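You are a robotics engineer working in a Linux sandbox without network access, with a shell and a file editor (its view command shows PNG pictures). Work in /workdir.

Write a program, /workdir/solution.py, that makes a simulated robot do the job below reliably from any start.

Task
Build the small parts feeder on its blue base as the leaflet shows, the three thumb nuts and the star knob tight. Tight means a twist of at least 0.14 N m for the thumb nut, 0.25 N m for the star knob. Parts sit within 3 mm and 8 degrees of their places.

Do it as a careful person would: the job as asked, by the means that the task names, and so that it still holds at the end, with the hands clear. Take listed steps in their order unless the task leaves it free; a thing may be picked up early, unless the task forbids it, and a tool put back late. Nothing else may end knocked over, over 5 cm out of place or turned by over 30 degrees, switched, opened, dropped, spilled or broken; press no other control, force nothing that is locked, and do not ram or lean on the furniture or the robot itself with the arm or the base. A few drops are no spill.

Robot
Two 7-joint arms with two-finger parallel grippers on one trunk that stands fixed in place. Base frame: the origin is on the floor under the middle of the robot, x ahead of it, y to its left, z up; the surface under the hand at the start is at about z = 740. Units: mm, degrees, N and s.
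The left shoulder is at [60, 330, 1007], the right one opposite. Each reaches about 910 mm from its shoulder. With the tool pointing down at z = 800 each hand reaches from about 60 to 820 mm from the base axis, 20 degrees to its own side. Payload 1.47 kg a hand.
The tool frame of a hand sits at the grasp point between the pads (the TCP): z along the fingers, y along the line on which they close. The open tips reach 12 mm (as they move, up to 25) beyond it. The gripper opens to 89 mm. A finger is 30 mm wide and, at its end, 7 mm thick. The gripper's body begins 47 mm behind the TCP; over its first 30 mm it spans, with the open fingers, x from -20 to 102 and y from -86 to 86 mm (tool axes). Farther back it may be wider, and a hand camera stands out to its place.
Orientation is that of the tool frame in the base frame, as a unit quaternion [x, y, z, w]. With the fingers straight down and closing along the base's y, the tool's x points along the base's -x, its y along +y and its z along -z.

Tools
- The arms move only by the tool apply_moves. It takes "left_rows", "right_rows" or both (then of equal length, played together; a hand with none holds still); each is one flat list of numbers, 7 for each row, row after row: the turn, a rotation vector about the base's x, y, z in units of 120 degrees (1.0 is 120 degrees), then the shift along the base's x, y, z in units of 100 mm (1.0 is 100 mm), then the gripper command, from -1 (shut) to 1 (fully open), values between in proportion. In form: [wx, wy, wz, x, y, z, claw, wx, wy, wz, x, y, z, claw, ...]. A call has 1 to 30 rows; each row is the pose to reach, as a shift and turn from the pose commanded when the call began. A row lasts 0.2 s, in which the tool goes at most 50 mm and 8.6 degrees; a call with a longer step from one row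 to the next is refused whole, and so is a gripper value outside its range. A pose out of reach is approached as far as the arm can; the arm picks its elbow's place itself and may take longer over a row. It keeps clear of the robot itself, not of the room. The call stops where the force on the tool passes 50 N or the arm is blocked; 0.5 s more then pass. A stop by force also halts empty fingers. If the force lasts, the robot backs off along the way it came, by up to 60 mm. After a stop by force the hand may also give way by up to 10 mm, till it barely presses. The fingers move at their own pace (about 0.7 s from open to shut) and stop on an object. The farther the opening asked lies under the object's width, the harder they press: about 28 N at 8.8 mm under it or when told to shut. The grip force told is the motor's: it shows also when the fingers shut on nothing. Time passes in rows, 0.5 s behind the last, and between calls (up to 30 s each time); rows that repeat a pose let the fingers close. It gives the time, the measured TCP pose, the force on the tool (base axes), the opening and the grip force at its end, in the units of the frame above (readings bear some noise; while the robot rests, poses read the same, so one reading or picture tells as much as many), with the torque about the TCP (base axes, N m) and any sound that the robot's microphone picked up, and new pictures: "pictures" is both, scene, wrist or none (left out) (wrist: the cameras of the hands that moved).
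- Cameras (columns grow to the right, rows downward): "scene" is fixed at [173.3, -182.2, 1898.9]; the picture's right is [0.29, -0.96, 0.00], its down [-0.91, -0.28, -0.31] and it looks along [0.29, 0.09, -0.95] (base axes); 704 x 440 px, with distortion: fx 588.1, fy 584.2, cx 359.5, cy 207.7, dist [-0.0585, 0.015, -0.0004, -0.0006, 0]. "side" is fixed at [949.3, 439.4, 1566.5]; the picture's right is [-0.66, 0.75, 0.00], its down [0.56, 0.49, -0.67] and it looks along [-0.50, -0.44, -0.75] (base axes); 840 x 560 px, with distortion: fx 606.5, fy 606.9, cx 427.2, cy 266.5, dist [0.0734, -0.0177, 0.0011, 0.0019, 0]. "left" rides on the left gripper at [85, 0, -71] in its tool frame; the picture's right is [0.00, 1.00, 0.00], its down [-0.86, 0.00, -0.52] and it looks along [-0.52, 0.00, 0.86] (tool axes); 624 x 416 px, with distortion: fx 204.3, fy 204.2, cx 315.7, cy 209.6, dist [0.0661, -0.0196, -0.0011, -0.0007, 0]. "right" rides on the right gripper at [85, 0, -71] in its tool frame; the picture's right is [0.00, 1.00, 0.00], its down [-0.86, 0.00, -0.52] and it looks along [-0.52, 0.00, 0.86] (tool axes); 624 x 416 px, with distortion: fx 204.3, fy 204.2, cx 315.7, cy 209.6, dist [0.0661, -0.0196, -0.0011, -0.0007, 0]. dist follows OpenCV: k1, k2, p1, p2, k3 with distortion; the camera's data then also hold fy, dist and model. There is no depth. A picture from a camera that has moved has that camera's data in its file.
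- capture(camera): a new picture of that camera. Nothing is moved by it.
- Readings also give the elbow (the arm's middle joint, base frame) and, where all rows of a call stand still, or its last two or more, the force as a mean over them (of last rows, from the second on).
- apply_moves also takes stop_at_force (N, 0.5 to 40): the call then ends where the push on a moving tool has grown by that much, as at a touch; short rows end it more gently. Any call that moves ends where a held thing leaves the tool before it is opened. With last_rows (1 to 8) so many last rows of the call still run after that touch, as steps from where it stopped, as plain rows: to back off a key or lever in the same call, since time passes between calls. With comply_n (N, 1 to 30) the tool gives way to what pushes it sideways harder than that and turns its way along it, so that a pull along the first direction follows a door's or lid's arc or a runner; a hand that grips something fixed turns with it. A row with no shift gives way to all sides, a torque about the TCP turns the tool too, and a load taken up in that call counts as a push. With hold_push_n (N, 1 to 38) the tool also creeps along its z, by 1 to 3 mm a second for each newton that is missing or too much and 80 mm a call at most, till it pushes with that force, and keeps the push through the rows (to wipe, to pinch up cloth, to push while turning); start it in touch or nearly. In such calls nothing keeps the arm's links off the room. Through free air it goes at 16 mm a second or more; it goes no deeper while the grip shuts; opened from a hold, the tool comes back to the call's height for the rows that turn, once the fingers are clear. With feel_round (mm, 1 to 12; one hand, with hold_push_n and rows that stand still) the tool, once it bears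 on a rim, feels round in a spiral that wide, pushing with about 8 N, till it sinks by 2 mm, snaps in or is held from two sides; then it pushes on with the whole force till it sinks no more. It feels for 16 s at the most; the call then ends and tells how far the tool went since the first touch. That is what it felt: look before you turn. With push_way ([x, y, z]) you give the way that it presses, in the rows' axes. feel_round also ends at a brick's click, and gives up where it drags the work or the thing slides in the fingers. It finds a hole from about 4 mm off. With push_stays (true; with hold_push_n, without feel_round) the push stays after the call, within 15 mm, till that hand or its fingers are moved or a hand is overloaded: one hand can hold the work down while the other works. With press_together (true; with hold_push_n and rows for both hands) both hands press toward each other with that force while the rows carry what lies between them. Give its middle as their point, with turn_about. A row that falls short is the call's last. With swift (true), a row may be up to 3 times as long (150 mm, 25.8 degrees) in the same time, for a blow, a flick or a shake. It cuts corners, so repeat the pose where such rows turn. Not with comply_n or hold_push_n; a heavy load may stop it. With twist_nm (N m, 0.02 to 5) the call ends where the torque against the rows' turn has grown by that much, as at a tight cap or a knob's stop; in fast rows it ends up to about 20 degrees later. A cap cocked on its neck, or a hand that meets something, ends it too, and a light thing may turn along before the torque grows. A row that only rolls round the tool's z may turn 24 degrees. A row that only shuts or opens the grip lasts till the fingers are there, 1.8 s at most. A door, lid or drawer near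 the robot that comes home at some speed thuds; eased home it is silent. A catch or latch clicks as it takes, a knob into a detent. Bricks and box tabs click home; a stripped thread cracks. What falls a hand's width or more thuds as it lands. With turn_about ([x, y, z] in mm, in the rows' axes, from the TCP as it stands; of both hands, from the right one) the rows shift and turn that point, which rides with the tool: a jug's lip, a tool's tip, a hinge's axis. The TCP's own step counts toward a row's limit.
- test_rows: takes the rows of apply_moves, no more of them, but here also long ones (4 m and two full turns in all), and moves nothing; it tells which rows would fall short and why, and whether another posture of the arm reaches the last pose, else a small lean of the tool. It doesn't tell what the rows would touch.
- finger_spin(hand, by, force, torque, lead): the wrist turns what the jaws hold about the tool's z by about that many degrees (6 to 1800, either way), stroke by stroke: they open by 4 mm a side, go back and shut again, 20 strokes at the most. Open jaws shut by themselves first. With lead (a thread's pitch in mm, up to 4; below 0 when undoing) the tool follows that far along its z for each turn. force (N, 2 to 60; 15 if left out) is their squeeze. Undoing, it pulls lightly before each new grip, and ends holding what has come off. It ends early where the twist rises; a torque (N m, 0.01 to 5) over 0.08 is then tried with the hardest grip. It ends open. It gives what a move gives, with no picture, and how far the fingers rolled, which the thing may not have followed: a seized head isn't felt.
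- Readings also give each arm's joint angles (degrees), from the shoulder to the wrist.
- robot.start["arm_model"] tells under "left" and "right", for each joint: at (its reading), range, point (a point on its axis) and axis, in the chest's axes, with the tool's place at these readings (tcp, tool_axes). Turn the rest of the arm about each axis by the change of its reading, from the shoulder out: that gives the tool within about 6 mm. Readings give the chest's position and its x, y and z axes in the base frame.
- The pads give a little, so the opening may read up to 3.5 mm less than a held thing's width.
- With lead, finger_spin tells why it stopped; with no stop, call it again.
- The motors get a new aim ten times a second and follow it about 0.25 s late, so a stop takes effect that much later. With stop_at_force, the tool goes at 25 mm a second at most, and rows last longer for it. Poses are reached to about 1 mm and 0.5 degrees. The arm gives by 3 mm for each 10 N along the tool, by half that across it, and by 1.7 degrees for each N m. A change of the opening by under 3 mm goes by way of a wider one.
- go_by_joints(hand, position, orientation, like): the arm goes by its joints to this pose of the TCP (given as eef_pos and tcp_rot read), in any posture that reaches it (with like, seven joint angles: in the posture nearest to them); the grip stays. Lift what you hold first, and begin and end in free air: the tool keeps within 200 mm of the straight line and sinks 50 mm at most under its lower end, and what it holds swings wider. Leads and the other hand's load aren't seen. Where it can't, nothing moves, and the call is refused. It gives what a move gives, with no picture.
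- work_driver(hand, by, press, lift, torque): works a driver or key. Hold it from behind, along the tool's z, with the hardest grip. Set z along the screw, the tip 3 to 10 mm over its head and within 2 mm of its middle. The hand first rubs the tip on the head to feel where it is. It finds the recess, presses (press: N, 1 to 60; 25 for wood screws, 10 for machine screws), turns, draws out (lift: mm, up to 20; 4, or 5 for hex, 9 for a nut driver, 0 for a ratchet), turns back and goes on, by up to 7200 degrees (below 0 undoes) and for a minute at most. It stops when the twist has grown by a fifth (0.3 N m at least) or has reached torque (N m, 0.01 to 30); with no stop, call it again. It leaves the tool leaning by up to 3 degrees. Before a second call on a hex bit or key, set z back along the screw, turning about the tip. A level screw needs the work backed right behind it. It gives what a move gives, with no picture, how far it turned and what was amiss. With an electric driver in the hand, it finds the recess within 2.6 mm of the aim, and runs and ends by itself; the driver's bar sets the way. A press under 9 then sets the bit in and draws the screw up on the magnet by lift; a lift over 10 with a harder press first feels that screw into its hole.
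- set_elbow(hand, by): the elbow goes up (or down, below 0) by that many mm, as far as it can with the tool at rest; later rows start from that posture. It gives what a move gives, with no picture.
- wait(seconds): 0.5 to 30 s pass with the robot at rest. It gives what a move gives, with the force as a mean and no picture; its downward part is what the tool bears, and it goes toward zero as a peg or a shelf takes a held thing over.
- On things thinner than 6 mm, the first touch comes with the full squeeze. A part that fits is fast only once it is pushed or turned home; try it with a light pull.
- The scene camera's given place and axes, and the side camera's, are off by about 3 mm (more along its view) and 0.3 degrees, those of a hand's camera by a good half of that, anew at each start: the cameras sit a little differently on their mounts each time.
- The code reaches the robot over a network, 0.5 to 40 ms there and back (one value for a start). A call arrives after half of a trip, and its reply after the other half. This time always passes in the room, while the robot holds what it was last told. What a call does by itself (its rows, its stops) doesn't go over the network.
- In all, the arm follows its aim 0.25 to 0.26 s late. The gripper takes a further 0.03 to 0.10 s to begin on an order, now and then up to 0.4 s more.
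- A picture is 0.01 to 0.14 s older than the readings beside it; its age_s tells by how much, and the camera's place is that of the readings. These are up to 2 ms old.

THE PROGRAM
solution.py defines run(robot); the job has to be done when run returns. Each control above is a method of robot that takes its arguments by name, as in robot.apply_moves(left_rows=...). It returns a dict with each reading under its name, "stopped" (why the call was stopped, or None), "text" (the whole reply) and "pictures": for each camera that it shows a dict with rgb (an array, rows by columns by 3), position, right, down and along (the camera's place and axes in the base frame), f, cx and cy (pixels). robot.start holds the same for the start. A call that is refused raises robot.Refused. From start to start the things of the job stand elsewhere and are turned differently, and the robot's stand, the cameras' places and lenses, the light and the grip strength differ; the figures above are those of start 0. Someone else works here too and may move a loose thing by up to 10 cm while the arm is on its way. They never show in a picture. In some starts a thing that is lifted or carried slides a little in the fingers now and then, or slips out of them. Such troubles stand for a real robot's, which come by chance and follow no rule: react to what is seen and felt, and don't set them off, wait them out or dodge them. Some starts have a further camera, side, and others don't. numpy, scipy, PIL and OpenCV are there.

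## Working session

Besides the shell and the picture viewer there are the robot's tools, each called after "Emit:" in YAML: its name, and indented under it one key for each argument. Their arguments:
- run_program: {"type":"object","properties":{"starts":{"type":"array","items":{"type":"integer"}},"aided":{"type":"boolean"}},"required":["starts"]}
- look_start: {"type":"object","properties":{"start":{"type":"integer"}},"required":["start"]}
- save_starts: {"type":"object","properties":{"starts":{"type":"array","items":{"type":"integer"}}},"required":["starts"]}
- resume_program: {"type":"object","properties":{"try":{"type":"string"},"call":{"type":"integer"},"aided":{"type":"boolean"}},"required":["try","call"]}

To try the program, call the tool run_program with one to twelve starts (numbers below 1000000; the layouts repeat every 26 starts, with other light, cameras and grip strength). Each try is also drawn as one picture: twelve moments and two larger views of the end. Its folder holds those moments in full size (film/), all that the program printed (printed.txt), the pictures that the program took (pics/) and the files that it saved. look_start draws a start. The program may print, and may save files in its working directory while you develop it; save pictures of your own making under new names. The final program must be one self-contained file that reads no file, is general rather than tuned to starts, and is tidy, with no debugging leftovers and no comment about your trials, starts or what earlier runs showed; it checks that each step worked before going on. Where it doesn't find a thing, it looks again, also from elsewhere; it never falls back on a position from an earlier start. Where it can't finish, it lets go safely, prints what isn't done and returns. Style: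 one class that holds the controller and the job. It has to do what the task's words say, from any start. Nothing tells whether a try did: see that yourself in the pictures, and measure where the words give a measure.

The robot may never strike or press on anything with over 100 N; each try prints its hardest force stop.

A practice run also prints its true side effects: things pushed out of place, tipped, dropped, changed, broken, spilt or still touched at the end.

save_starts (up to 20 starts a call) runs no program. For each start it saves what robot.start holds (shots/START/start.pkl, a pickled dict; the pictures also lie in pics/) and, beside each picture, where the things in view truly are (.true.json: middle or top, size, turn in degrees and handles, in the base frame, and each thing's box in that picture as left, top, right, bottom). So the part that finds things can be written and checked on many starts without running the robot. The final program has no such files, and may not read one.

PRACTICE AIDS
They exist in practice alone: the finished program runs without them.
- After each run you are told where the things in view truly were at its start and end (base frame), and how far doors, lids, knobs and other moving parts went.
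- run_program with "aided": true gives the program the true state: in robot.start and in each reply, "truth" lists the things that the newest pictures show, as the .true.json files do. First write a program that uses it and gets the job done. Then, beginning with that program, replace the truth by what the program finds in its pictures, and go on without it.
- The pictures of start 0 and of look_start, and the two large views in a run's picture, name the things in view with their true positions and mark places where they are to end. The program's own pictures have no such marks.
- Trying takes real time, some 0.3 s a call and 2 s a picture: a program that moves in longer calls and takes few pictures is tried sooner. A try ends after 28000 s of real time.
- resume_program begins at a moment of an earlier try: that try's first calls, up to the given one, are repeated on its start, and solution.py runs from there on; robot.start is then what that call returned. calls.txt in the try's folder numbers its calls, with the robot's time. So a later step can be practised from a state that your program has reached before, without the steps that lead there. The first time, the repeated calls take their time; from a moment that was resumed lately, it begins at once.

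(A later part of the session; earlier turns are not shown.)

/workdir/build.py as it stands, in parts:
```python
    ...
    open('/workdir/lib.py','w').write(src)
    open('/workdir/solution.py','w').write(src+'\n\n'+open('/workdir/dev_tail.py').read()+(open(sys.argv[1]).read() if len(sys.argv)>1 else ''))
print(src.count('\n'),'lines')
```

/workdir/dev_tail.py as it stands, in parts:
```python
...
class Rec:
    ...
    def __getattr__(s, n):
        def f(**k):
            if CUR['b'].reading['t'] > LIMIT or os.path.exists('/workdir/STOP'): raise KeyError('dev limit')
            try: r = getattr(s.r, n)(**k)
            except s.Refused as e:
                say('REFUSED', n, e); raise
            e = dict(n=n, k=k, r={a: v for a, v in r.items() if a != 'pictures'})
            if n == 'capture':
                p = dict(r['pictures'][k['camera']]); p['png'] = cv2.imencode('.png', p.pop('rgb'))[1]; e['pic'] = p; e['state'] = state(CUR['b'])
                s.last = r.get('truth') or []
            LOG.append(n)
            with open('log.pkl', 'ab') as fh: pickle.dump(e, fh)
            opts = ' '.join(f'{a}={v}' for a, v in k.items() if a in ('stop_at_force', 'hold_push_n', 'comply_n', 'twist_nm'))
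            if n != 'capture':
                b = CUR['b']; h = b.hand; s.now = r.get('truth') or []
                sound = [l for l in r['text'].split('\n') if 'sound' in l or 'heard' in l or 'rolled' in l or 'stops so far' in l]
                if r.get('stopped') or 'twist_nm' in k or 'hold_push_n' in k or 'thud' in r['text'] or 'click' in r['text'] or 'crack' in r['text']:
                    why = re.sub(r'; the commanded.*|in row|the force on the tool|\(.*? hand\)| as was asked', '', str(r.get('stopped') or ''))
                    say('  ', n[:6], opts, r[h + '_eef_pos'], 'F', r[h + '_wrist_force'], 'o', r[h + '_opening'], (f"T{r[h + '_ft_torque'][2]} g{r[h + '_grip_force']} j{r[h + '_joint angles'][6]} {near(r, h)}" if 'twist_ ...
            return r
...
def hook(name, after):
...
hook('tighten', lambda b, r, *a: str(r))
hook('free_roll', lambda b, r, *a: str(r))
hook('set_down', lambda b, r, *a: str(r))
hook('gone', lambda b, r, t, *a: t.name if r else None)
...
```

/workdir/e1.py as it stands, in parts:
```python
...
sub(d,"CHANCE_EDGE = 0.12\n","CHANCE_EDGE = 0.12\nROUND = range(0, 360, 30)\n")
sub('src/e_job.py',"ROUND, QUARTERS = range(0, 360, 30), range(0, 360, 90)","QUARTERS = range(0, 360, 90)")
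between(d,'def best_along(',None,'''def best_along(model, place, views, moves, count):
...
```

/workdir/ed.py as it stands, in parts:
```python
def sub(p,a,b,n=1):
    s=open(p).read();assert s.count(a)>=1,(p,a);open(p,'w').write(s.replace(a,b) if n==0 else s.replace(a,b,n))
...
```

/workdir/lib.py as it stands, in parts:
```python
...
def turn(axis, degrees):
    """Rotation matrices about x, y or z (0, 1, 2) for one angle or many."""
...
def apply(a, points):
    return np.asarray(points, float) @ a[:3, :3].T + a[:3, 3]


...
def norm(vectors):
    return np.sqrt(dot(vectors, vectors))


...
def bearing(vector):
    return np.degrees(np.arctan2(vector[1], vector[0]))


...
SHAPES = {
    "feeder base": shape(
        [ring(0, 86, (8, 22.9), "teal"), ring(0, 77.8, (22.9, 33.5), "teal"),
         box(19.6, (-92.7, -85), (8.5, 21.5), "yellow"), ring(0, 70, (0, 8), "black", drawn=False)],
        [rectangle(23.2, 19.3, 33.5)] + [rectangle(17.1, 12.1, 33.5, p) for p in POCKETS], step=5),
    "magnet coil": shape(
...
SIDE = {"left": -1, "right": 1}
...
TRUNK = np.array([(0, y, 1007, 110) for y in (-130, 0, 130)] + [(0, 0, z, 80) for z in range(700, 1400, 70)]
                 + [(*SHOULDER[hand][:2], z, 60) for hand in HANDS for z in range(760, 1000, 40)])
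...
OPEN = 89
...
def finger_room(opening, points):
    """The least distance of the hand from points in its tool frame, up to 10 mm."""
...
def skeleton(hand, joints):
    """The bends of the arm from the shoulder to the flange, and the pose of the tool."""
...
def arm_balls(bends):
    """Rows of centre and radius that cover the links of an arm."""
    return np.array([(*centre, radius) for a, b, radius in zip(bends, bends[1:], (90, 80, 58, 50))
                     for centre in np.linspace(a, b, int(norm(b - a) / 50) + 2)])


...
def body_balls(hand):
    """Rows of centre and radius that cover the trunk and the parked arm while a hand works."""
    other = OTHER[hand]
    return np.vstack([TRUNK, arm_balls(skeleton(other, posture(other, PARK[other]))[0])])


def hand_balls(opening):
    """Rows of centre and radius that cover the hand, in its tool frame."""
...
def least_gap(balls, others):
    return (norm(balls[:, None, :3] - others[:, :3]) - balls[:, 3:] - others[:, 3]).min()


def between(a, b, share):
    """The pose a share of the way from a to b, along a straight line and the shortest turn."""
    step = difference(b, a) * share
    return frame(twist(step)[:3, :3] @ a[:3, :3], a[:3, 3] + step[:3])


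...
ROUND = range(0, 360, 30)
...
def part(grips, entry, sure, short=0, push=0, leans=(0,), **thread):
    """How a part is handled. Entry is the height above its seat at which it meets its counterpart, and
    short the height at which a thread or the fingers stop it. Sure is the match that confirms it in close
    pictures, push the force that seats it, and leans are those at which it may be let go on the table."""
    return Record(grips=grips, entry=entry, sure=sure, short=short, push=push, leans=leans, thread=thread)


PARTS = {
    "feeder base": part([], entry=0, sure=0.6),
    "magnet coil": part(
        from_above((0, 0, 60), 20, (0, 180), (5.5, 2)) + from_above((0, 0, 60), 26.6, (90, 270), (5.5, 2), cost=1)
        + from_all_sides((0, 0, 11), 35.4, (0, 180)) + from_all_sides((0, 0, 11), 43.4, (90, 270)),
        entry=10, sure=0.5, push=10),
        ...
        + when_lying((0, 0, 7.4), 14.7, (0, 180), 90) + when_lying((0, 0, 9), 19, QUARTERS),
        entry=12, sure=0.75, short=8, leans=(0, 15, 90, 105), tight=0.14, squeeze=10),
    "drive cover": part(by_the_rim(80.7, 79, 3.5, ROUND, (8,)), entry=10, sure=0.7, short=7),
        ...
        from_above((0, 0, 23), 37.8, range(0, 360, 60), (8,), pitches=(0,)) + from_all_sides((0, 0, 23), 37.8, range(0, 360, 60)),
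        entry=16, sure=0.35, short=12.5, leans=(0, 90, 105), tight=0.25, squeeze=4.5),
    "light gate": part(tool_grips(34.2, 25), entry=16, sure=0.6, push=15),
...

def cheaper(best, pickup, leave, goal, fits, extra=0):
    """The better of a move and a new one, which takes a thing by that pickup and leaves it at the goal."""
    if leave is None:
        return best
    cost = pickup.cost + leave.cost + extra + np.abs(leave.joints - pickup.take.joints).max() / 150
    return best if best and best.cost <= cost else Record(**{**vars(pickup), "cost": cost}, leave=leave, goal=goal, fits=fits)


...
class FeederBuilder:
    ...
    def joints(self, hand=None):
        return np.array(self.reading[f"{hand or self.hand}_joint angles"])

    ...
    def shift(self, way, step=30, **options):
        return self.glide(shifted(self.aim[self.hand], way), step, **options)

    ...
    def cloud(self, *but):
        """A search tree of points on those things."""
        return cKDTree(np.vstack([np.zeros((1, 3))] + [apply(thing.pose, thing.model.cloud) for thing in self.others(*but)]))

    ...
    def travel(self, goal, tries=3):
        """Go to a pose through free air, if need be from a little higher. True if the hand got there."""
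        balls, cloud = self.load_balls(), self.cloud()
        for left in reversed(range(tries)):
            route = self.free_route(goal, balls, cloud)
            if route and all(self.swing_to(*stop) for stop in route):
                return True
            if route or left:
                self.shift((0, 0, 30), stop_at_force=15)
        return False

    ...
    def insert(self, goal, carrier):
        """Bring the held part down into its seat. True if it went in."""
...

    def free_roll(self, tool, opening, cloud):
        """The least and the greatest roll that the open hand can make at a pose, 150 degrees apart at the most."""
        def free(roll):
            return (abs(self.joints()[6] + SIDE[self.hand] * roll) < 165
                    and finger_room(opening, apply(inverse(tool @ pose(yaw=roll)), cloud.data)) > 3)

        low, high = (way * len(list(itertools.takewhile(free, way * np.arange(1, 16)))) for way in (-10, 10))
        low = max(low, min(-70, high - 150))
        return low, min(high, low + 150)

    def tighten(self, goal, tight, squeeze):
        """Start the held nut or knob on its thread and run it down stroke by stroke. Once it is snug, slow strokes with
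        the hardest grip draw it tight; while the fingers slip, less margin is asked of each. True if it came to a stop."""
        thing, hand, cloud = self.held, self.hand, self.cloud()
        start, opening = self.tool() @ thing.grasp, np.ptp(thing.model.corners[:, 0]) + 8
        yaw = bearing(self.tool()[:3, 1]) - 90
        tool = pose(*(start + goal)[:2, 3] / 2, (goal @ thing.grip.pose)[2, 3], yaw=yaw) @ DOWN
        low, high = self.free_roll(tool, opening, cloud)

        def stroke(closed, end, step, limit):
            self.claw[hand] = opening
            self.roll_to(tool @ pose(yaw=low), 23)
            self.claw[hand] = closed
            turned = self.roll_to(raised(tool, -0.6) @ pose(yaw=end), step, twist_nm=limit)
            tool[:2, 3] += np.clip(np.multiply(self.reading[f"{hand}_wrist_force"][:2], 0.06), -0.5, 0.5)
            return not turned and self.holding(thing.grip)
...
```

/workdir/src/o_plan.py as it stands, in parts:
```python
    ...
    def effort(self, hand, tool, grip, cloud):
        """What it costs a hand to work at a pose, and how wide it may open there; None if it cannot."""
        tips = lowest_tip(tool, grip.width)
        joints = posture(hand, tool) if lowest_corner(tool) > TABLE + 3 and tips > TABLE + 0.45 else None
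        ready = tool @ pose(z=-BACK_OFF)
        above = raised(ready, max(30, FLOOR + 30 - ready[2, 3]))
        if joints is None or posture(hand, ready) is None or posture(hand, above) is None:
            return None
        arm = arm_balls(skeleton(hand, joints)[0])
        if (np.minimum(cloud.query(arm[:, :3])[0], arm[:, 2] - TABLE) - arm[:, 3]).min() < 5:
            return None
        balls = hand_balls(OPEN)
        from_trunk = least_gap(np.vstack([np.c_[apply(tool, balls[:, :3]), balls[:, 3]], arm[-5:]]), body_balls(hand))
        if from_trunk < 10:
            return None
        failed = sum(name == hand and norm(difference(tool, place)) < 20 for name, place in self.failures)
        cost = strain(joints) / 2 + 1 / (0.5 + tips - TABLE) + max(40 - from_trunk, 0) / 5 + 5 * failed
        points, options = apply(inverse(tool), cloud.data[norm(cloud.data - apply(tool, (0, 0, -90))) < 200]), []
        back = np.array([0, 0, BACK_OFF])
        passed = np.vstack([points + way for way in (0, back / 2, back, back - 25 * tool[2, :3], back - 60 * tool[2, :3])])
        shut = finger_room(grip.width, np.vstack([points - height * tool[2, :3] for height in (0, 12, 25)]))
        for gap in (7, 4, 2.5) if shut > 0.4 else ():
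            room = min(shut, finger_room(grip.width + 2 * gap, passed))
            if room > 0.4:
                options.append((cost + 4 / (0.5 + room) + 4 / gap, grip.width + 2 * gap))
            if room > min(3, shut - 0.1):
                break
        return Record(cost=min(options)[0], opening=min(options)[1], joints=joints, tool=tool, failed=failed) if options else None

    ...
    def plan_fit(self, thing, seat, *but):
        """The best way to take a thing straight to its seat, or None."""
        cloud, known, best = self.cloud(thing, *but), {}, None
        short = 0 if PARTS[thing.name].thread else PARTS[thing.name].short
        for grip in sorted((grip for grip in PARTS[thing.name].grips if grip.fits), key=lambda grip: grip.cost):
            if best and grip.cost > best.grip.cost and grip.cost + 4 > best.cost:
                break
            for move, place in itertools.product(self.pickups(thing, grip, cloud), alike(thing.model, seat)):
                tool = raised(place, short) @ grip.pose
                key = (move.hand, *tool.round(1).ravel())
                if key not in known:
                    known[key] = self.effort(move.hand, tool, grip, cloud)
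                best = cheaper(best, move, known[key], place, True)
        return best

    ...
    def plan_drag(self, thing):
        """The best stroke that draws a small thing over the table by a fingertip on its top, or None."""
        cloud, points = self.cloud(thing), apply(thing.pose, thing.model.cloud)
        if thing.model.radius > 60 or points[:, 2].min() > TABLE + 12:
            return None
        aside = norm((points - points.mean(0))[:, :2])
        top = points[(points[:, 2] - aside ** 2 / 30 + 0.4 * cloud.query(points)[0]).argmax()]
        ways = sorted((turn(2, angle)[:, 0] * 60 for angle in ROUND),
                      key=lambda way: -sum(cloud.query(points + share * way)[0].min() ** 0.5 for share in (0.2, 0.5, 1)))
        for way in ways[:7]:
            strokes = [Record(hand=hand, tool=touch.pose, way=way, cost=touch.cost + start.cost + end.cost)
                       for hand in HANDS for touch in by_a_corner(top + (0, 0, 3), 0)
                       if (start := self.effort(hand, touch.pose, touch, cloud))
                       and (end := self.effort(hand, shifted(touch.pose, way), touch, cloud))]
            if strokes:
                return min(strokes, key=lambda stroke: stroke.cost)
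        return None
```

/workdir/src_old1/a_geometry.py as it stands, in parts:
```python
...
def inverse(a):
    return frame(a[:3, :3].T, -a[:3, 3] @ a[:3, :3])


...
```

```bash
cd /workdir; python3 -c "
from lib import *
for n in ('thumb nut','star knob'): print(np.ptp(SHAPES[n].corners[:,0])+8)"; python3 - <<'EOF'
import sys; sys.path.insert(0,'/workdir')
from ed import *
p='src/p_work.py'
between(p,"    def free_roll(","    def tighten(","")
sub(p,"def tighten(self, goal, tight, squeeze):","def tighten(self, goal, tight, squeeze, opening):")
sub(p,"""        thing, hand, cloud = self.held, self.hand, self.cloud()
        start, opening = self.tool() @ thing.grasp, np.ptp(thing.model.corners[:, 0]) + 8
        yaw = bearing(self.tool()[:3, 1]) - 90
""","""        thing, hand = self.held, self.hand
        start, yaw = self.tool() @ thing.grasp, bearing(self.tool()[:3, 1]) - 90
""")
sub(p,"self.free_roll(tool, opening, cloud)","free_roll(hand, self.joints(), tool, opening, self.cloud())")
p='src/e_job.py'
sub(p,'''def cheaper(''','''def free_roll(hand, joints, tool, opening, cloud):
    """The least and the greatest roll that an open hand can make at a pose, 150 degrees apart at the most."""
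    points = apply(inverse(tool), cloud.data[norm(cloud.data - tool[:3, 3]) < 250])

    def free(roll):
        return abs(joints[6] + SIDE[hand] * roll) < 165 and finger_room(opening, points @ turn(2, roll)) > 3

    low, high = (way * len(list(itertools.takewhile(free, way * np.arange(1, 16)))) for way in (-10, 10))
    low = max(low, min(-70, high - 150))
    return low, min(high, low + 150)


def cheaper(''')
sub(p,"tight=0.14, squeeze=10)","tight=0.14, squeeze=10, opening=27)")
sub(p,"tight=0.25, squeeze=4.5)","tight=0.25, squeeze=4.5, opening=50)")
sub(p,'''    pictures, push the force that seats it, and leans are those at which it may be let go on the table."""''','''    pictures, push the force that seats it, and leans are those at which it may be let go on the table.
    A threaded part also has its tight twist, and the squeeze and the opening with which it is run down."""''')
p='src/o_plan.py'
sub(p,"        short = 0 if PARTS[thing.name].thread else PARTS[thing.name].short\n","        thread = PARTS[thing.name].thread\n        short = 0 if thread else PARTS[thing.name].short\n")
sub(p,"""                    known[key] = self.effort(move.hand, tool, grip, cloud)
""","""                    known[key] = leave = self.effort(move.hand, tool, grip, cloud)
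                    if leave and thread:
                        leave.cost += 300 / (10 + np.ptp(free_roll(move.hand, leave.joints, tool, thread["opening"], cloud)))
""")
sub(p,"if from_trunk < 10:","if from_trunk < 22:")
sub(p,"max(40 - from_trunk, 0) / 5","max(55 - from_trunk, 0) / 5")
between(p,"        ways = sorted((turn(2, angle)[:, 0] * 60","        for way in ways[:7]:","""
        def freedom(way):
            edge = min(((top + way)[:2] - self.area[0]).min(), (self.area[1] - (top + way)[:2]).min(), 100)
            return edge / 10 + sum(cloud.query(points + share * way)[0].min() ** 0.5 for share in (0.2, 0.5, 1))

""")
sub(p,"for way in ways[:7]:","for way in sorted((turn(2, angle)[:, 0] * 60 for angle in ROUND), key=freedom, reverse=True)[:6]:")
sub('src/m_motion.py',"self.shift((0, 0, 30), stop_at_force=15)","self.shift((30 * (self.tool()[0, 3] < 300), 0, 30), stop_at_force=15)")
sub('src/m_motion.py',"if need be from a little higher. True","if need be from a little higher and farther out. True")
sub('dev_tail.py',"hook('free_roll', lambda b, r, *a: str(r))\n","")
EOF
python3 build.py; export OMP_NUM_THREADS=1; python3 - <<'EOF'
from lg import *
for j in ([62,26,14,106,12,49,82],[63,33,14,107,12,41,80],[58,33,12,101,11,49,76]):
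    bends,tool=skeleton('left',np.array(j,float));balls=hand_balls(OPEN);print(least_gap(np.vstack([np.c_[apply(tool, balls[:, :3]), balls[:, 3]], arm_balls(bends)[-5:]]), body_balls('left')),least_gap(arm_balls(bends)[4:],TRUNK[:13]))
EOF
cat src/a_geometry.py
```

```text
27.04659252616054
49.39338544096603
2112 lines
31.87489781568476 4.989318026922888
39.65867192627621 -1.9553778753063682
91.30206396644627 8.47094172535941
"""Builds the small parts feeder with two arms.

Every part is a small solid model whose pose is found by matching its edges and colours in
several pictures. Grasps and paths are checked against those models, parts that lie wrongly
are stood up on a free spot first, and every step is looked at before the next one begins.
Units are mm, degrees and N; poses are 4 x 4 matrices in the base frame.
"""
import functools
import itertools
from types import SimpleNamespace as Record

import cv2
import numpy as np
from numpy.linalg import inv as inverse
from scipy.spatial import cKDTree
from scipy.spatial.transform import Rotation

# ---------------------------------------------------------------- poses and solids


def turn(axis, degrees):
    """Rotation matrices about x, y or z (0, 1, 2) for one angle or many."""
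    angle = np.radians(degrees)
    i, j = (axis + 1) % 3, (axis + 2) % 3
    matrix = np.zeros(np.shape(angle) + (3, 3))
    matrix[..., axis, axis] = 1
    matrix[..., i, i] = matrix[..., j, j] = np.cos(angle)
    matrix[..., j, i] = np.sin(angle)
    matrix[..., i, j] = -np.sin(angle)
    return matrix


def frame(rotation, position):
    result = np.eye(4)
    result[:3, :3], result[:3, 3] = rotation, position
    return result


def pose(x=0, y=0, z=0, yaw=0, pitch=0, roll=0):
    return frame(turn(2, yaw) @ turn(1, pitch) @ turn(0, roll), (x, y, z))


def apply(a, points):
    return np.asarray(points, float) @ a[:3, :3].T + a[:3, 3]


def shifted(a, shift):
    return frame(a[:3, :3], a[:3, 3] + shift)


def raised(a, height):
    return shifted(a, (0, 0, height))


def twist(vector):
    """The pose given by a shift (mm) and a rotation vector (degrees)."""
    return frame(cv2.Rodrigues(np.radians(np.asarray(vector[3:], float)))[0], vector[:3])


def difference(a, b):
    """The shift and the rotation vector, in base axes, that take pose b to pose a."""
    spin = Rotation.from_matrix(a[:3, :3] @ b[:3, :3].T).as_rotvec(degrees=True)
    return np.r_[a[:3, 3] - b[:3, 3], spin]


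def dot(a, b):
    return np.einsum("...i,...i", a, b)


def norm(vectors):
    return np.sqrt(dot(vectors, vectors))


def unit(vectors):
    return vectors / (norm(vectors)[..., None] + 1e-12)


def wrap(degrees):
    return (degrees + 180) % 360 - 180


def bearing(vector):
    return np.degrees(np.arctan2(vector[1], vector[0]))


def angle_between(a, b):
    return np.degrees(np.arccos(np.clip(dot(unit(a), unit(b)), -1, 1)))


def lean(a):
    """How far the pose's z is from pointing up."""
    return np.degrees(np.arccos(np.clip(a[2, 2], -1, 1)))


def swing(a, b):
    """The shortest rotation that takes direction a to direction b."""
    return Rotation.align_vectors([b], [a])[0].as_matrix()


def solid(kind, size, material, place, drawn):
    return Record(kind=kind, size=np.array(size, float), material=material, place=place, back=inverse(place),
                  reach=norm(size if kind == "box" else size[1:3]) + 1, drawn=drawn)


def moved(solids, place):
    return [solid(s.kind, s.size, s.material, place @ s.place, s.drawn) for s in solids]


def box(x, y, z, material, place=pose(), drawn=True):
    """A box with the given spans; a single number stands for a span about zero."""
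    spans = np.array([(-s, s) if np.isscalar(s) else sorted(s) for s in (x, y, z)], float)
    return solid("box", np.diff(spans)[:, 0] / 2, material, place @ pose(*spans.mean(1)), drawn)


def ring(inner, outer, z, material, place=pose(), top=None, drawn=True):
    """A tube about z, or a cone if its outer radius at the top differs."""
    size = (inner, outer, (z[1] - z[0]) / 2, top or outer)
    return solid("ring", size, material, place @ pose(z=np.mean(z)), drawn)


def rectangle(x, y, z, place=pose()):
    return apply(place, [(-x, -y, z), (x, -y, z), (x, y, z), (-x, y, z), (-x, -y, z)])


def polygon(radius, z, corners=0, place=pose()):
    """A closed line round z: a regular polygon, or a circle if no corner count is given."""
    angle = np.linspace(0, 2 * np.pi, (corners or int(12 + radius)) + 1)
    return apply(place, np.c_[radius * np.sin(angle), radius * np.cos(angle), z + 0 * angle])


def distance(solids, points):
    """Signed distance from each point to the nearest of the solids."""
    nearest, points = np.full(len(points), np.inf), np.transpose(points)
    for s in solids:
        p = s.back[:3, :3] @ points + s.back[:3, 3:]
        if s.kind == "box":
            over = np.abs(p) - s.size[:, None]
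        else:
            inner, outer, half, top = s.size
            r = np.sqrt(p[0] ** 2 + p[1] ** 2)
            wall = r - outer - (top - outer) * np.clip(p[2] / half / 2 + 0.5, 0, 1)
            over = np.array([np.maximum(wall, inner - r) if inner else wall, np.abs(p[2]) - half])
        nearest = np.minimum(nearest, np.sqrt((np.maximum(over, 0) ** 2).sum(0)) + np.minimum(over.max(0), 0))
    return nearest


def near_line(solids, points, eye):
    """Those of the solids that come close to the lines from the points to an eye."""
    if len(solids) == 0 or len(points) == 0:
        return []
    middle = points.mean(0)
    centres = np.array([s.place[:3, 3] for s in solids]) - middle
    share = np.clip(centres @ (eye - middle) / norm(eye - middle) ** 2, 0, 1)
    room = norm(centres - np.outer(share, eye - middle)) - (1 - 0.8 * share) * norm(points - middle).max()
    return [s for s, left in zip(solids, room) if left < s.reach]


def hidden(solids, points, eye, shrink=0.25):
    """Which points the solids hide from the eye."""
    result, rays = np.zeros(len(points), bool), (points - eye).T + 1e-7
    for s in near_line(solids, points, eye):
        start, way = apply(s.back, eye)[:, None], s.back[:3, :3] @ rays
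        if s.kind == "box":
            middle, half = -start / way, (s.size[:, None] - shrink) / np.abs(way)
            result |= np.maximum((middle - half).max(0), 0) < np.minimum((middle + half).min(0), 1)
        else:
            inner, outer, half, top = s.size
            middle, half = -start[2] / way[2], (half - shrink) / np.abs(way[2])
            enter, leave = np.maximum(middle - half, 0), np.minimum(middle + half, 1)
            a, b, c = way[0] ** 2 + way[1] ** 2, start[:2, 0] @ way[:2], (start[:2] ** 2).sum()
            near, first, last = ((a * t + 2 * b) * t + c for t in (np.minimum(np.maximum(-b / a, enter), leave), enter, leave))
            result |= ((enter < leave) & (near < (min(outer, top) - shrink) ** 2)
                       & (np.maximum(first, last) > (inner + shrink) ** 2 * (inner > 0)))
    return result


def outline(s):
    """The edges of a solid as lines of points."""
    if s.kind == "ring":
        inner, outer, half, top = s.size
        circles = [(outer, -half), (top, half)] + [(inner, -half), (inner, half)] * int(inner > 0)
        return [polygon(r, z, place=s.place) for r, z in circles]
    x, y, z = s.size
    uprights = [apply(s.place, [(i, j, -z), (i, j, z)]) for i in (-x, x) for j in (-y, y)]
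    return [rectangle(x, y, -z, s.place), rectangle(x, y, z, s.place)] + uprights


def middles(low, high, step):
    """Evenly spread values between two bounds, about a step apart, and their true spacing."""
    count = max(1, round((high - low) / step))
    return low + (np.arange(count) + 0.5) * (high - low) / count, (high - low) / count


def skin(s, step):
    """Rows of point, outward normal and area that cover a solid's surface."""
    rows = []
    if s.kind == "box":
        for k, side in itertools.product(range(3), (-1, 1)):
            i, j = (k + 1) % 3, (k + 2) % 3
            (us, du), (vs, dv) = (middles(-s.size[n], s.size[n], step) for n in (i, j))
            face = np.zeros((len(us) * len(vs), 7))
            face[:, [i, j]] = list(itertools.product(us, vs))
            face[:, k], face[:, 3 + k], face[:, 6] = side * s.size[k], side, du * dv
            rows.append(face)
    else:
        inner, outer, half, top = s.size
        profile = np.array([(inner, -half), (outer, -half), (top, half), (inner, half), (inner, -half)])
        for a, b in zip(profile[:4 if inner else 3], profile[1:]):
            along = unit(b - a)
            lengths, width = middles(0, norm(b - a), step)
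            for r, z in a + lengths[:, None] * along:
                angle, arc = middles(0, 2 * np.pi, min(step / r, 1))
                c, n, one = np.cos(angle), np.sin(angle), np.ones(len(angle))
                rows.append(np.c_[r * c, r * n, z * one, along[1] * c, along[1] * n,
                                  -along[0] * one, r * arc * width * one])
    rows = np.vstack(rows)
    return np.c_[apply(s.place, rows[:, :3]), rows[:, 3:6] @ s.place[:3, :3].T, rows[:, 6]]


def edge_rows(line, step, normal=(0, 0, 0), sideways=(0, 0, 0)):
    """Rows of point, direction and length along a line, and two vectors that tell when it is a silhouette."""
    rows = []
    for a, b in zip(line[:-1], line[1:]):
        lengths, length = middles(0, norm(b - a), step)
        rows += [(*(a + unit(b - a) * t), *unit(b - a), length, *normal, *sideways) for t in lengths]
    return rows


def flank_rows(s, step):
    """Edge rows for the lines along a ring's outer wall, any of which may become its silhouette."""
    _, outer, half, top = s.size
    rows, count = [], int(12 + outer)
    for yaw in np.arange(count) * 360 / count:
        place = s.place @ pose(yaw=yaw)
        normal = place[:3, :3] @ (1, 0, (outer - top) / (2 * half))
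        rows += edge_rows(apply(place, [(outer, 0, -half), (top, 0, half)]), step, normal,
                          place[:3, 1] * np.tan(np.pi / count))
    return rows


def shape(solids, lines=(), step=2.5, period=360, mark=None, holes=(), rests=(0,)):
    """A model: its solids, points on its edges and on its surface, the angle about z after which it looks
    the same (None for fixtures, which face the robot), the material by which it is spotted, the poses and
    radii of its dark holes, and the pitches at which it may rest on a level surface."""
    drawn = [s for s in solids if s.drawn]
    edges = [row for line in [*lines, *(line for s in drawn for line in outline(s))] for row in edge_rows(line, step)]
    edges = np.array(edges + [row for s in drawn if s.kind == "ring" for row in flank_rows(s, step)])
    edges = edges[distance(solids, edges[:, :3]) > -0.3]
    skins = [skin(s, step * 1.3) for s in solids]
    material = np.concatenate([[MATERIALS.index(s.material)] * len(rows) for s, rows in zip(solids, skins)])
    surface = np.c_[np.vstack(skins), material]
    surface = surface[distance(solids, surface[:, :3] + 0.3 * surface[:, 3:6]) > 0]
    corners = np.vstack([line for s in solids for line in outline(s)])
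    centre = (corners.min(0) + corners.max(0)) / 2
    cloud = np.vstack([surface[:, :3], edges[norm(edges[:, 7:10]) == 0, :3], corners])
    return Record(solids=solids, edges=edges, surface=surface, cloud=cloud, corners=corners, centre=centre,
                  radius=norm(corners - centre).max(), period=period, mark=mark, holes=holes, rests=rests, aspects=None)


def unhidden(model, rows, eye, blockers, place):
    """The rows of a model whose points an eye (in the model's frame) sees past the model and the blockers."""
    rows = rows[~hidden(model.solids, rows[:, :3], eye)]
    return rows[~hidden(blockers, apply(place, rows[:, :3]), apply(place, eye))]


def seen_edges(model, eye, blockers=(), place=pose()):
    edges, way = model.edges, eye - model.edges[:, :3]
    return unhidden(model, edges[np.abs(dot(way, edges[:, 7:10])) <= np.abs(dot(way, edges[:, 10:]))], eye, blockers, place)


def seen_surface(model, eye, blockers=(), place=pose()):
    surface = model.surface
    return unhidden(model, surface[dot(eye - surface[:, :3], surface[:, 3:6]) > 0], eye, blockers, place)


# ---------------------------------------------------------------- the parts

# Each material's mean colour features, the lower triangle of their spread, and its share of a picture.
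COLOURS = {
    "teal": (-0.55, -0.78, 0.29, 0.26, 0.16, 0.18, -0.02, -0.023, 0.025, 5),
    "yellow": (-0.17, 0.12, -0.75, 0.24, 0.04, 0.05, 0, -0.17, 0.15, 0.5),
    "black": (-1.25, -0.5, 0.16, 0.36, 0.12, 0.11, -0.01, -0.045, 0.04, 2),
    "copper": (-0.88, 0.43, -0.56, 0.2, 0, 0.1, 0.05, -0.16, 0.07, 0.5),
    "steel": (-0.13, -0.2, 0.16, 0.34, 0.125, 0.065, -0.012, -0.032, 0.027, 4),
    "olive": (-0.4, -0.16, -0.34, 0.29, 0.1, 0.04, -0.01, -0.013, 0.06, 0.5),
    "brass": (-0.22, 0.09, -0.31, 0.25, 0.02, 0.055, 0.035, -0.06, 0.055, 0.5),
    "pale": (-0.12, -0.125, 0.105, 0.22, 0.06, 0.032, 0, -0.011, 0.016, 12),
    "white": (0.28, -0.04, 0.11, 0.15, 0.015, 0.018, 0, -0.005, 0.016, 1),
    "paper": (0.15, -0.045, 0.105, 0.2, 0.04, 0.02, 0, -0.005, 0.017, 3),
    "green": (-0.46, -1.0, -0.27, 0.26, 0.08, 0.28, 0.02, 0.07, 0.045, 0.5),
    "blue": (-0.6, -0.88, 0.53, 0.27, 0.05, 0.28, 0, -0.08, 0.045, 0.5),
    "table": (-0.06, -0.025, 0, 0.22, 0.06, 0.022, 0, -0.003, 0.016, 40),
}
MATERIALS = list(COLOURS)
DOWN = pose(pitch=180)
THIRDS = [pose(yaw=a) for a in (0, 120, 240)]
POCKETS = [third @ pose(y=54) for third in THIRDS]
STUD = pose(x=7.2)
LUGS = {name: pose(yaw=a) @ pose(x=95) for name, a in (("light gate", 305), ("air jet", 235), ("track wiper", 180))}
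LEAVES = pose(x=-1.5, z=34.6, pitch=20.5)
OUTLET = pose(yaw=10.5)
SHAPES = {
    "feeder base": shape(
        [ring(0, 86, (8, 22.9), "teal"), ring(0, 77.8, (22.9, 33.5), "teal"),
         box(19.6, (-92.7, -85), (8.5, 21.5), "yellow"), ring(0, 70, (0, 8), "black", drawn=False)],
        [rectangle(23.2, 19.3, 33.5)] + [rectangle(17.1, 12.1, 33.5, p) for p in POCKETS], step=5),
    "magnet coil": shape(
        [box(21.7, 17.7, (0, 12.3), "black"), box(17.2, 13.2, (12.3, 52), "copper"),
         box(19, 16, (52, 53.4), "black"), box(13, 10, (53.4, 65.7), "black")], step=3.5, period=180, mark="copper"),
    "spring pack": shape(
        [box(15.9, 10.9, (0, 16), "steel"), box(9.8, 10.9, (56.2, 70), "steel", STUD),
         ring(0, 2.9, (70, 88.8), "steel", STUD), box((2, 3.6), 10.1, 25, "olive", LEAVES),
         box((-3.6, -2), 10.1, 25, "olive", LEAVES)], step=3.5, mark="olive"),
    "drive plate": shape(
        [ring(0, 71.6, (0, 7), "steel"), ring(0, 21, (7, 34.1), "steel"),
         ring(0, 12, (34.1, 38.3), "steel", drawn=False), ring(0, 4.9, (38.3, 74.5), "steel")],
        [polygon(14, 38.3, 6)] + [polygon(3.4, 7, place=p @ STUD) for p in POCKETS], step=5, period=120,
        holes=[(raised(p @ STUD, 7), 3.4) for p in POCKETS]),
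    "thumb nut": shape(
        [ring(3, 9.55, (3.9, 14.8), "brass"), ring(3, 5.6, (0, 3.9), "brass")], step=1.8, period=0, mark="brass",
        holes=[(pose(z=14.8), 3), (DOWN, 3)], rests=(0, 43, 90, 180)),
    "drive cover": shape([ring(79.2, 82, (0, 87.8), "pale")], step=6, period=0),
    "feeder bowl": shape(
        [ring(77.8, 81, (0, 44.1), "steel", drawn=False), ring(13.5, 77.8, (0, 4.2), "steel", drawn=False),
         box((79, 113), 8.3, (34.5, 43.5), "steel", OUTLET)]
        + [box((-15, 10), 9, (21, 23.7), "steel", lug) for lug in LUGS.values()]
        + [box(4, 4, (23.7, 36.2), "steel", lug) for lug in LUGS.values()]
        + [box(2.5, 2.5, (36.2, 40), "steel", lug, drawn=False) for lug in LUGS.values()]
        + [box((66, 78), 14, (0, 4 + a / 11.3), "steel", pose(yaw=a), drawn=False) for a in range(40, 380, 20)],
        [polygon(77.8, 44.1), polygon(81, 44.1), polygon(81, 0), polygon(14.4, 4.2, 6)]
        + [rectangle(2.5, 2.5, 40, lug) for lug in LUGS.values()], step=5),
    "centre cone": shape(
        [ring(0, 27.1, (0, 9.3), "white"), ring(5.3, 27.1, (9.3, 18), "white", top=14.6)], step=3, period=0, mark="white",
        rests=(0, 90, 145, 180)),
    "clamp washer": shape([ring(5.7, 13.9, (0, 3), "steel")], step=2, period=0),
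    "star knob": shape(
        [ring(0, 9.6, (0, 17.3), "black"), ring(0, 15.5, (17.3, 29.3), "black", drawn=False)]
        + [ring(0, 6.8, (17.3, 29.3), "black", pose(yaw=a) @ pose(x=14)) for a in range(0, 360, 60)], period=60, mark="black"),
    "track wiper": shape(
        [box(9, 9, (0, 34), "green"), box((9, 27), 7, (26.3, 29), "steel"),
         box((25.4, 27), 7, (10, 26.3), "steel")], [rectangle(5.2, 5.2, 0)], mark="green"),
    "air jet": shape(
        [box(9, 9, (0, 34), "blue"), ring(0, 1.5, (0, 14.5), "copper", pose(9, 0, 28.1, pitch=90)),
         ring(0, 1.5, (0, 8.5), "copper", pose(23, -0.4, 28.1, yaw=-75, pitch=137))], [rectangle(5.2, 5.2, 0)], mark="blue"),
    "light gate": shape(
        [box(9, 9, (0, 34), "yellow"), box((9, 34.2), 4.4, (26.2, 33), "yellow"),
         box((30.6, 34.2), 4.4, (15.3, 26.2), "yellow")], [rectangle(5.2, 5.2, 0)], mark="yellow"),
    "holders": shape(
        [box(40, (-40, 390), (0, 8), "pale"), box((74, 296.5), (-30, 45), (0, 8), "pale"),
         ring(0, 8, (8, 16), "pale", drawn=False), ring(0, 4.5, (16, 20), "pale", drawn=False)]
        + [box(x, y, (8, 13.5), "pale", pose(y=middle), drawn=False) for middle in (228, 290.5, 353)
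           for x, y in (((-16.5, -12.5), 21.5), ((12.5, 16.5), 21.5), (12.5, (-21.5, -17.5)), (12.5, (17.5, 21.5)))]
        + [ring(0, 2.4, (8, 13), "pale", pose(y=y), drawn=False) for y in (56, 108, 160)]
        + [box(3.6, 3.6, (8, 15), "pale", pose(x=x), drawn=False) for x in (114, 184, 254)],
        step=6, period=None),
    "leaflet": shape(
        [box((0, 2), 211, (0, 301), "paper", pose(z=6, pitch=30)), box((3, 170), 211, (0, 5), "paper", drawn=False)],
        step=12, period=None),
}
```

```bash
cd /workdir && ls && wc -l src/* && cat build.py
```

```text
ba.py
ba0.py
boot.py
boot0.pkl
boot1.pkl
build.py
caltest.py
collect_main.py
dbg1.py
dev_tail.py
ds.py
e1.py
ed.py
ei.py
es.py
es2.py
ev.py
exp_curve.py
exp_push.py
fit0.py
fit1.py
fit2.pkl
fit2.py
fit3.py
fit4.pkl
fit4.py
fit5.pkl
fit5.py
fit6.py
geo.py
inject.py
inject2.py
leaf.py
learn.py
lg.py
lib.py
lib0.py
mock.py
mon.log
mon.sh
mont.py
o1.txt
o2.txt
ortho.py
pics
plantest.py
q1.py
q2.py
q3.py
q4.py
q5.py
q6.py
resume.py
runs
short.py
shots
show1.py
solution.py
speed.py
src
src_old1
src_old2
src_old3
src_old4
src_old5
src_old6
src_old7
start0
sv.py
t1.py
t2.py
t3.py
t4.py
t5.py
t6.py
t7.py
tr.py
tt.py
tv.py
v
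vdev.py
w1.py
w2.py
w3.py
w4.py
w5.py
w6.py
x1.py
x10.py
x11.py
x12.py
x2.py
x3.py
x4.py
x5.py
x6.py
x7.py
x8.py
x9.py
y1.py
y2.py
y3.py
y4.py
y5.py
y6.py
y7.py
y8.py
y9.py
z1.py
z2.py
z3.py
   359 src/a_geometry.py
   148 src/b_arm.py
   166 src/c_camera.py
   361 src/d_search.py
   201 src/e_job.py
   201 src/m_motion.py
   211 src/n_look.py
   135 src/o_plan.py
   330 src/p_work.py
  2112 total
import sys,glob
src=''.join(open(f).read() for f in sorted(glob.glob('/workdir/src/*.py')))
if len(sys.argv)>1 and sys.argv[1]=='final': open('/workdir/solution.py','w').write(src)
else:
    open('/workdir/lib.py','w').write(src)
    open('/workdir/solution.py','w').write(src+'\n\n'+open('/workdir/dev_tail.py').read()+(open(sys.argv[1]).read() if len(sys.argv)>1 else ''))
print(src.count('\n'),'lines')
```

```bash
cd /workdir && export OMP_NUM_THREADS=1 OPENBLAS_NUM_THREADS=1 && python3 build.py && (timeout 560 python3 mock.py 67 52 70 > o1.txt 2>&1 &  timeout 560 python3 mock.py 63 71 60 > o2.txt 2>&1; wait); tail -n 30 o1.txt o2.txt
```

```text
2112 lines
==> o1.txt <==
67 t 846 calls 561 cpu 39 rests 2 failed 0 open 0
52 t 1012 calls 663 cpu 49 rests 7 failed 0 open 0
70 t 916 calls 602 cpu 41 rests 4 failed 0 open 0

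==> o2.txt <==
63 t 818 calls 551 cpu 39 rests 2 failed 0 open 0
71 t 910 calls 601 cpu 45 rests 4 failed 0 open 0
60 t 797 calls 535 cpu 39 rests 1 failed 0 open 0
```

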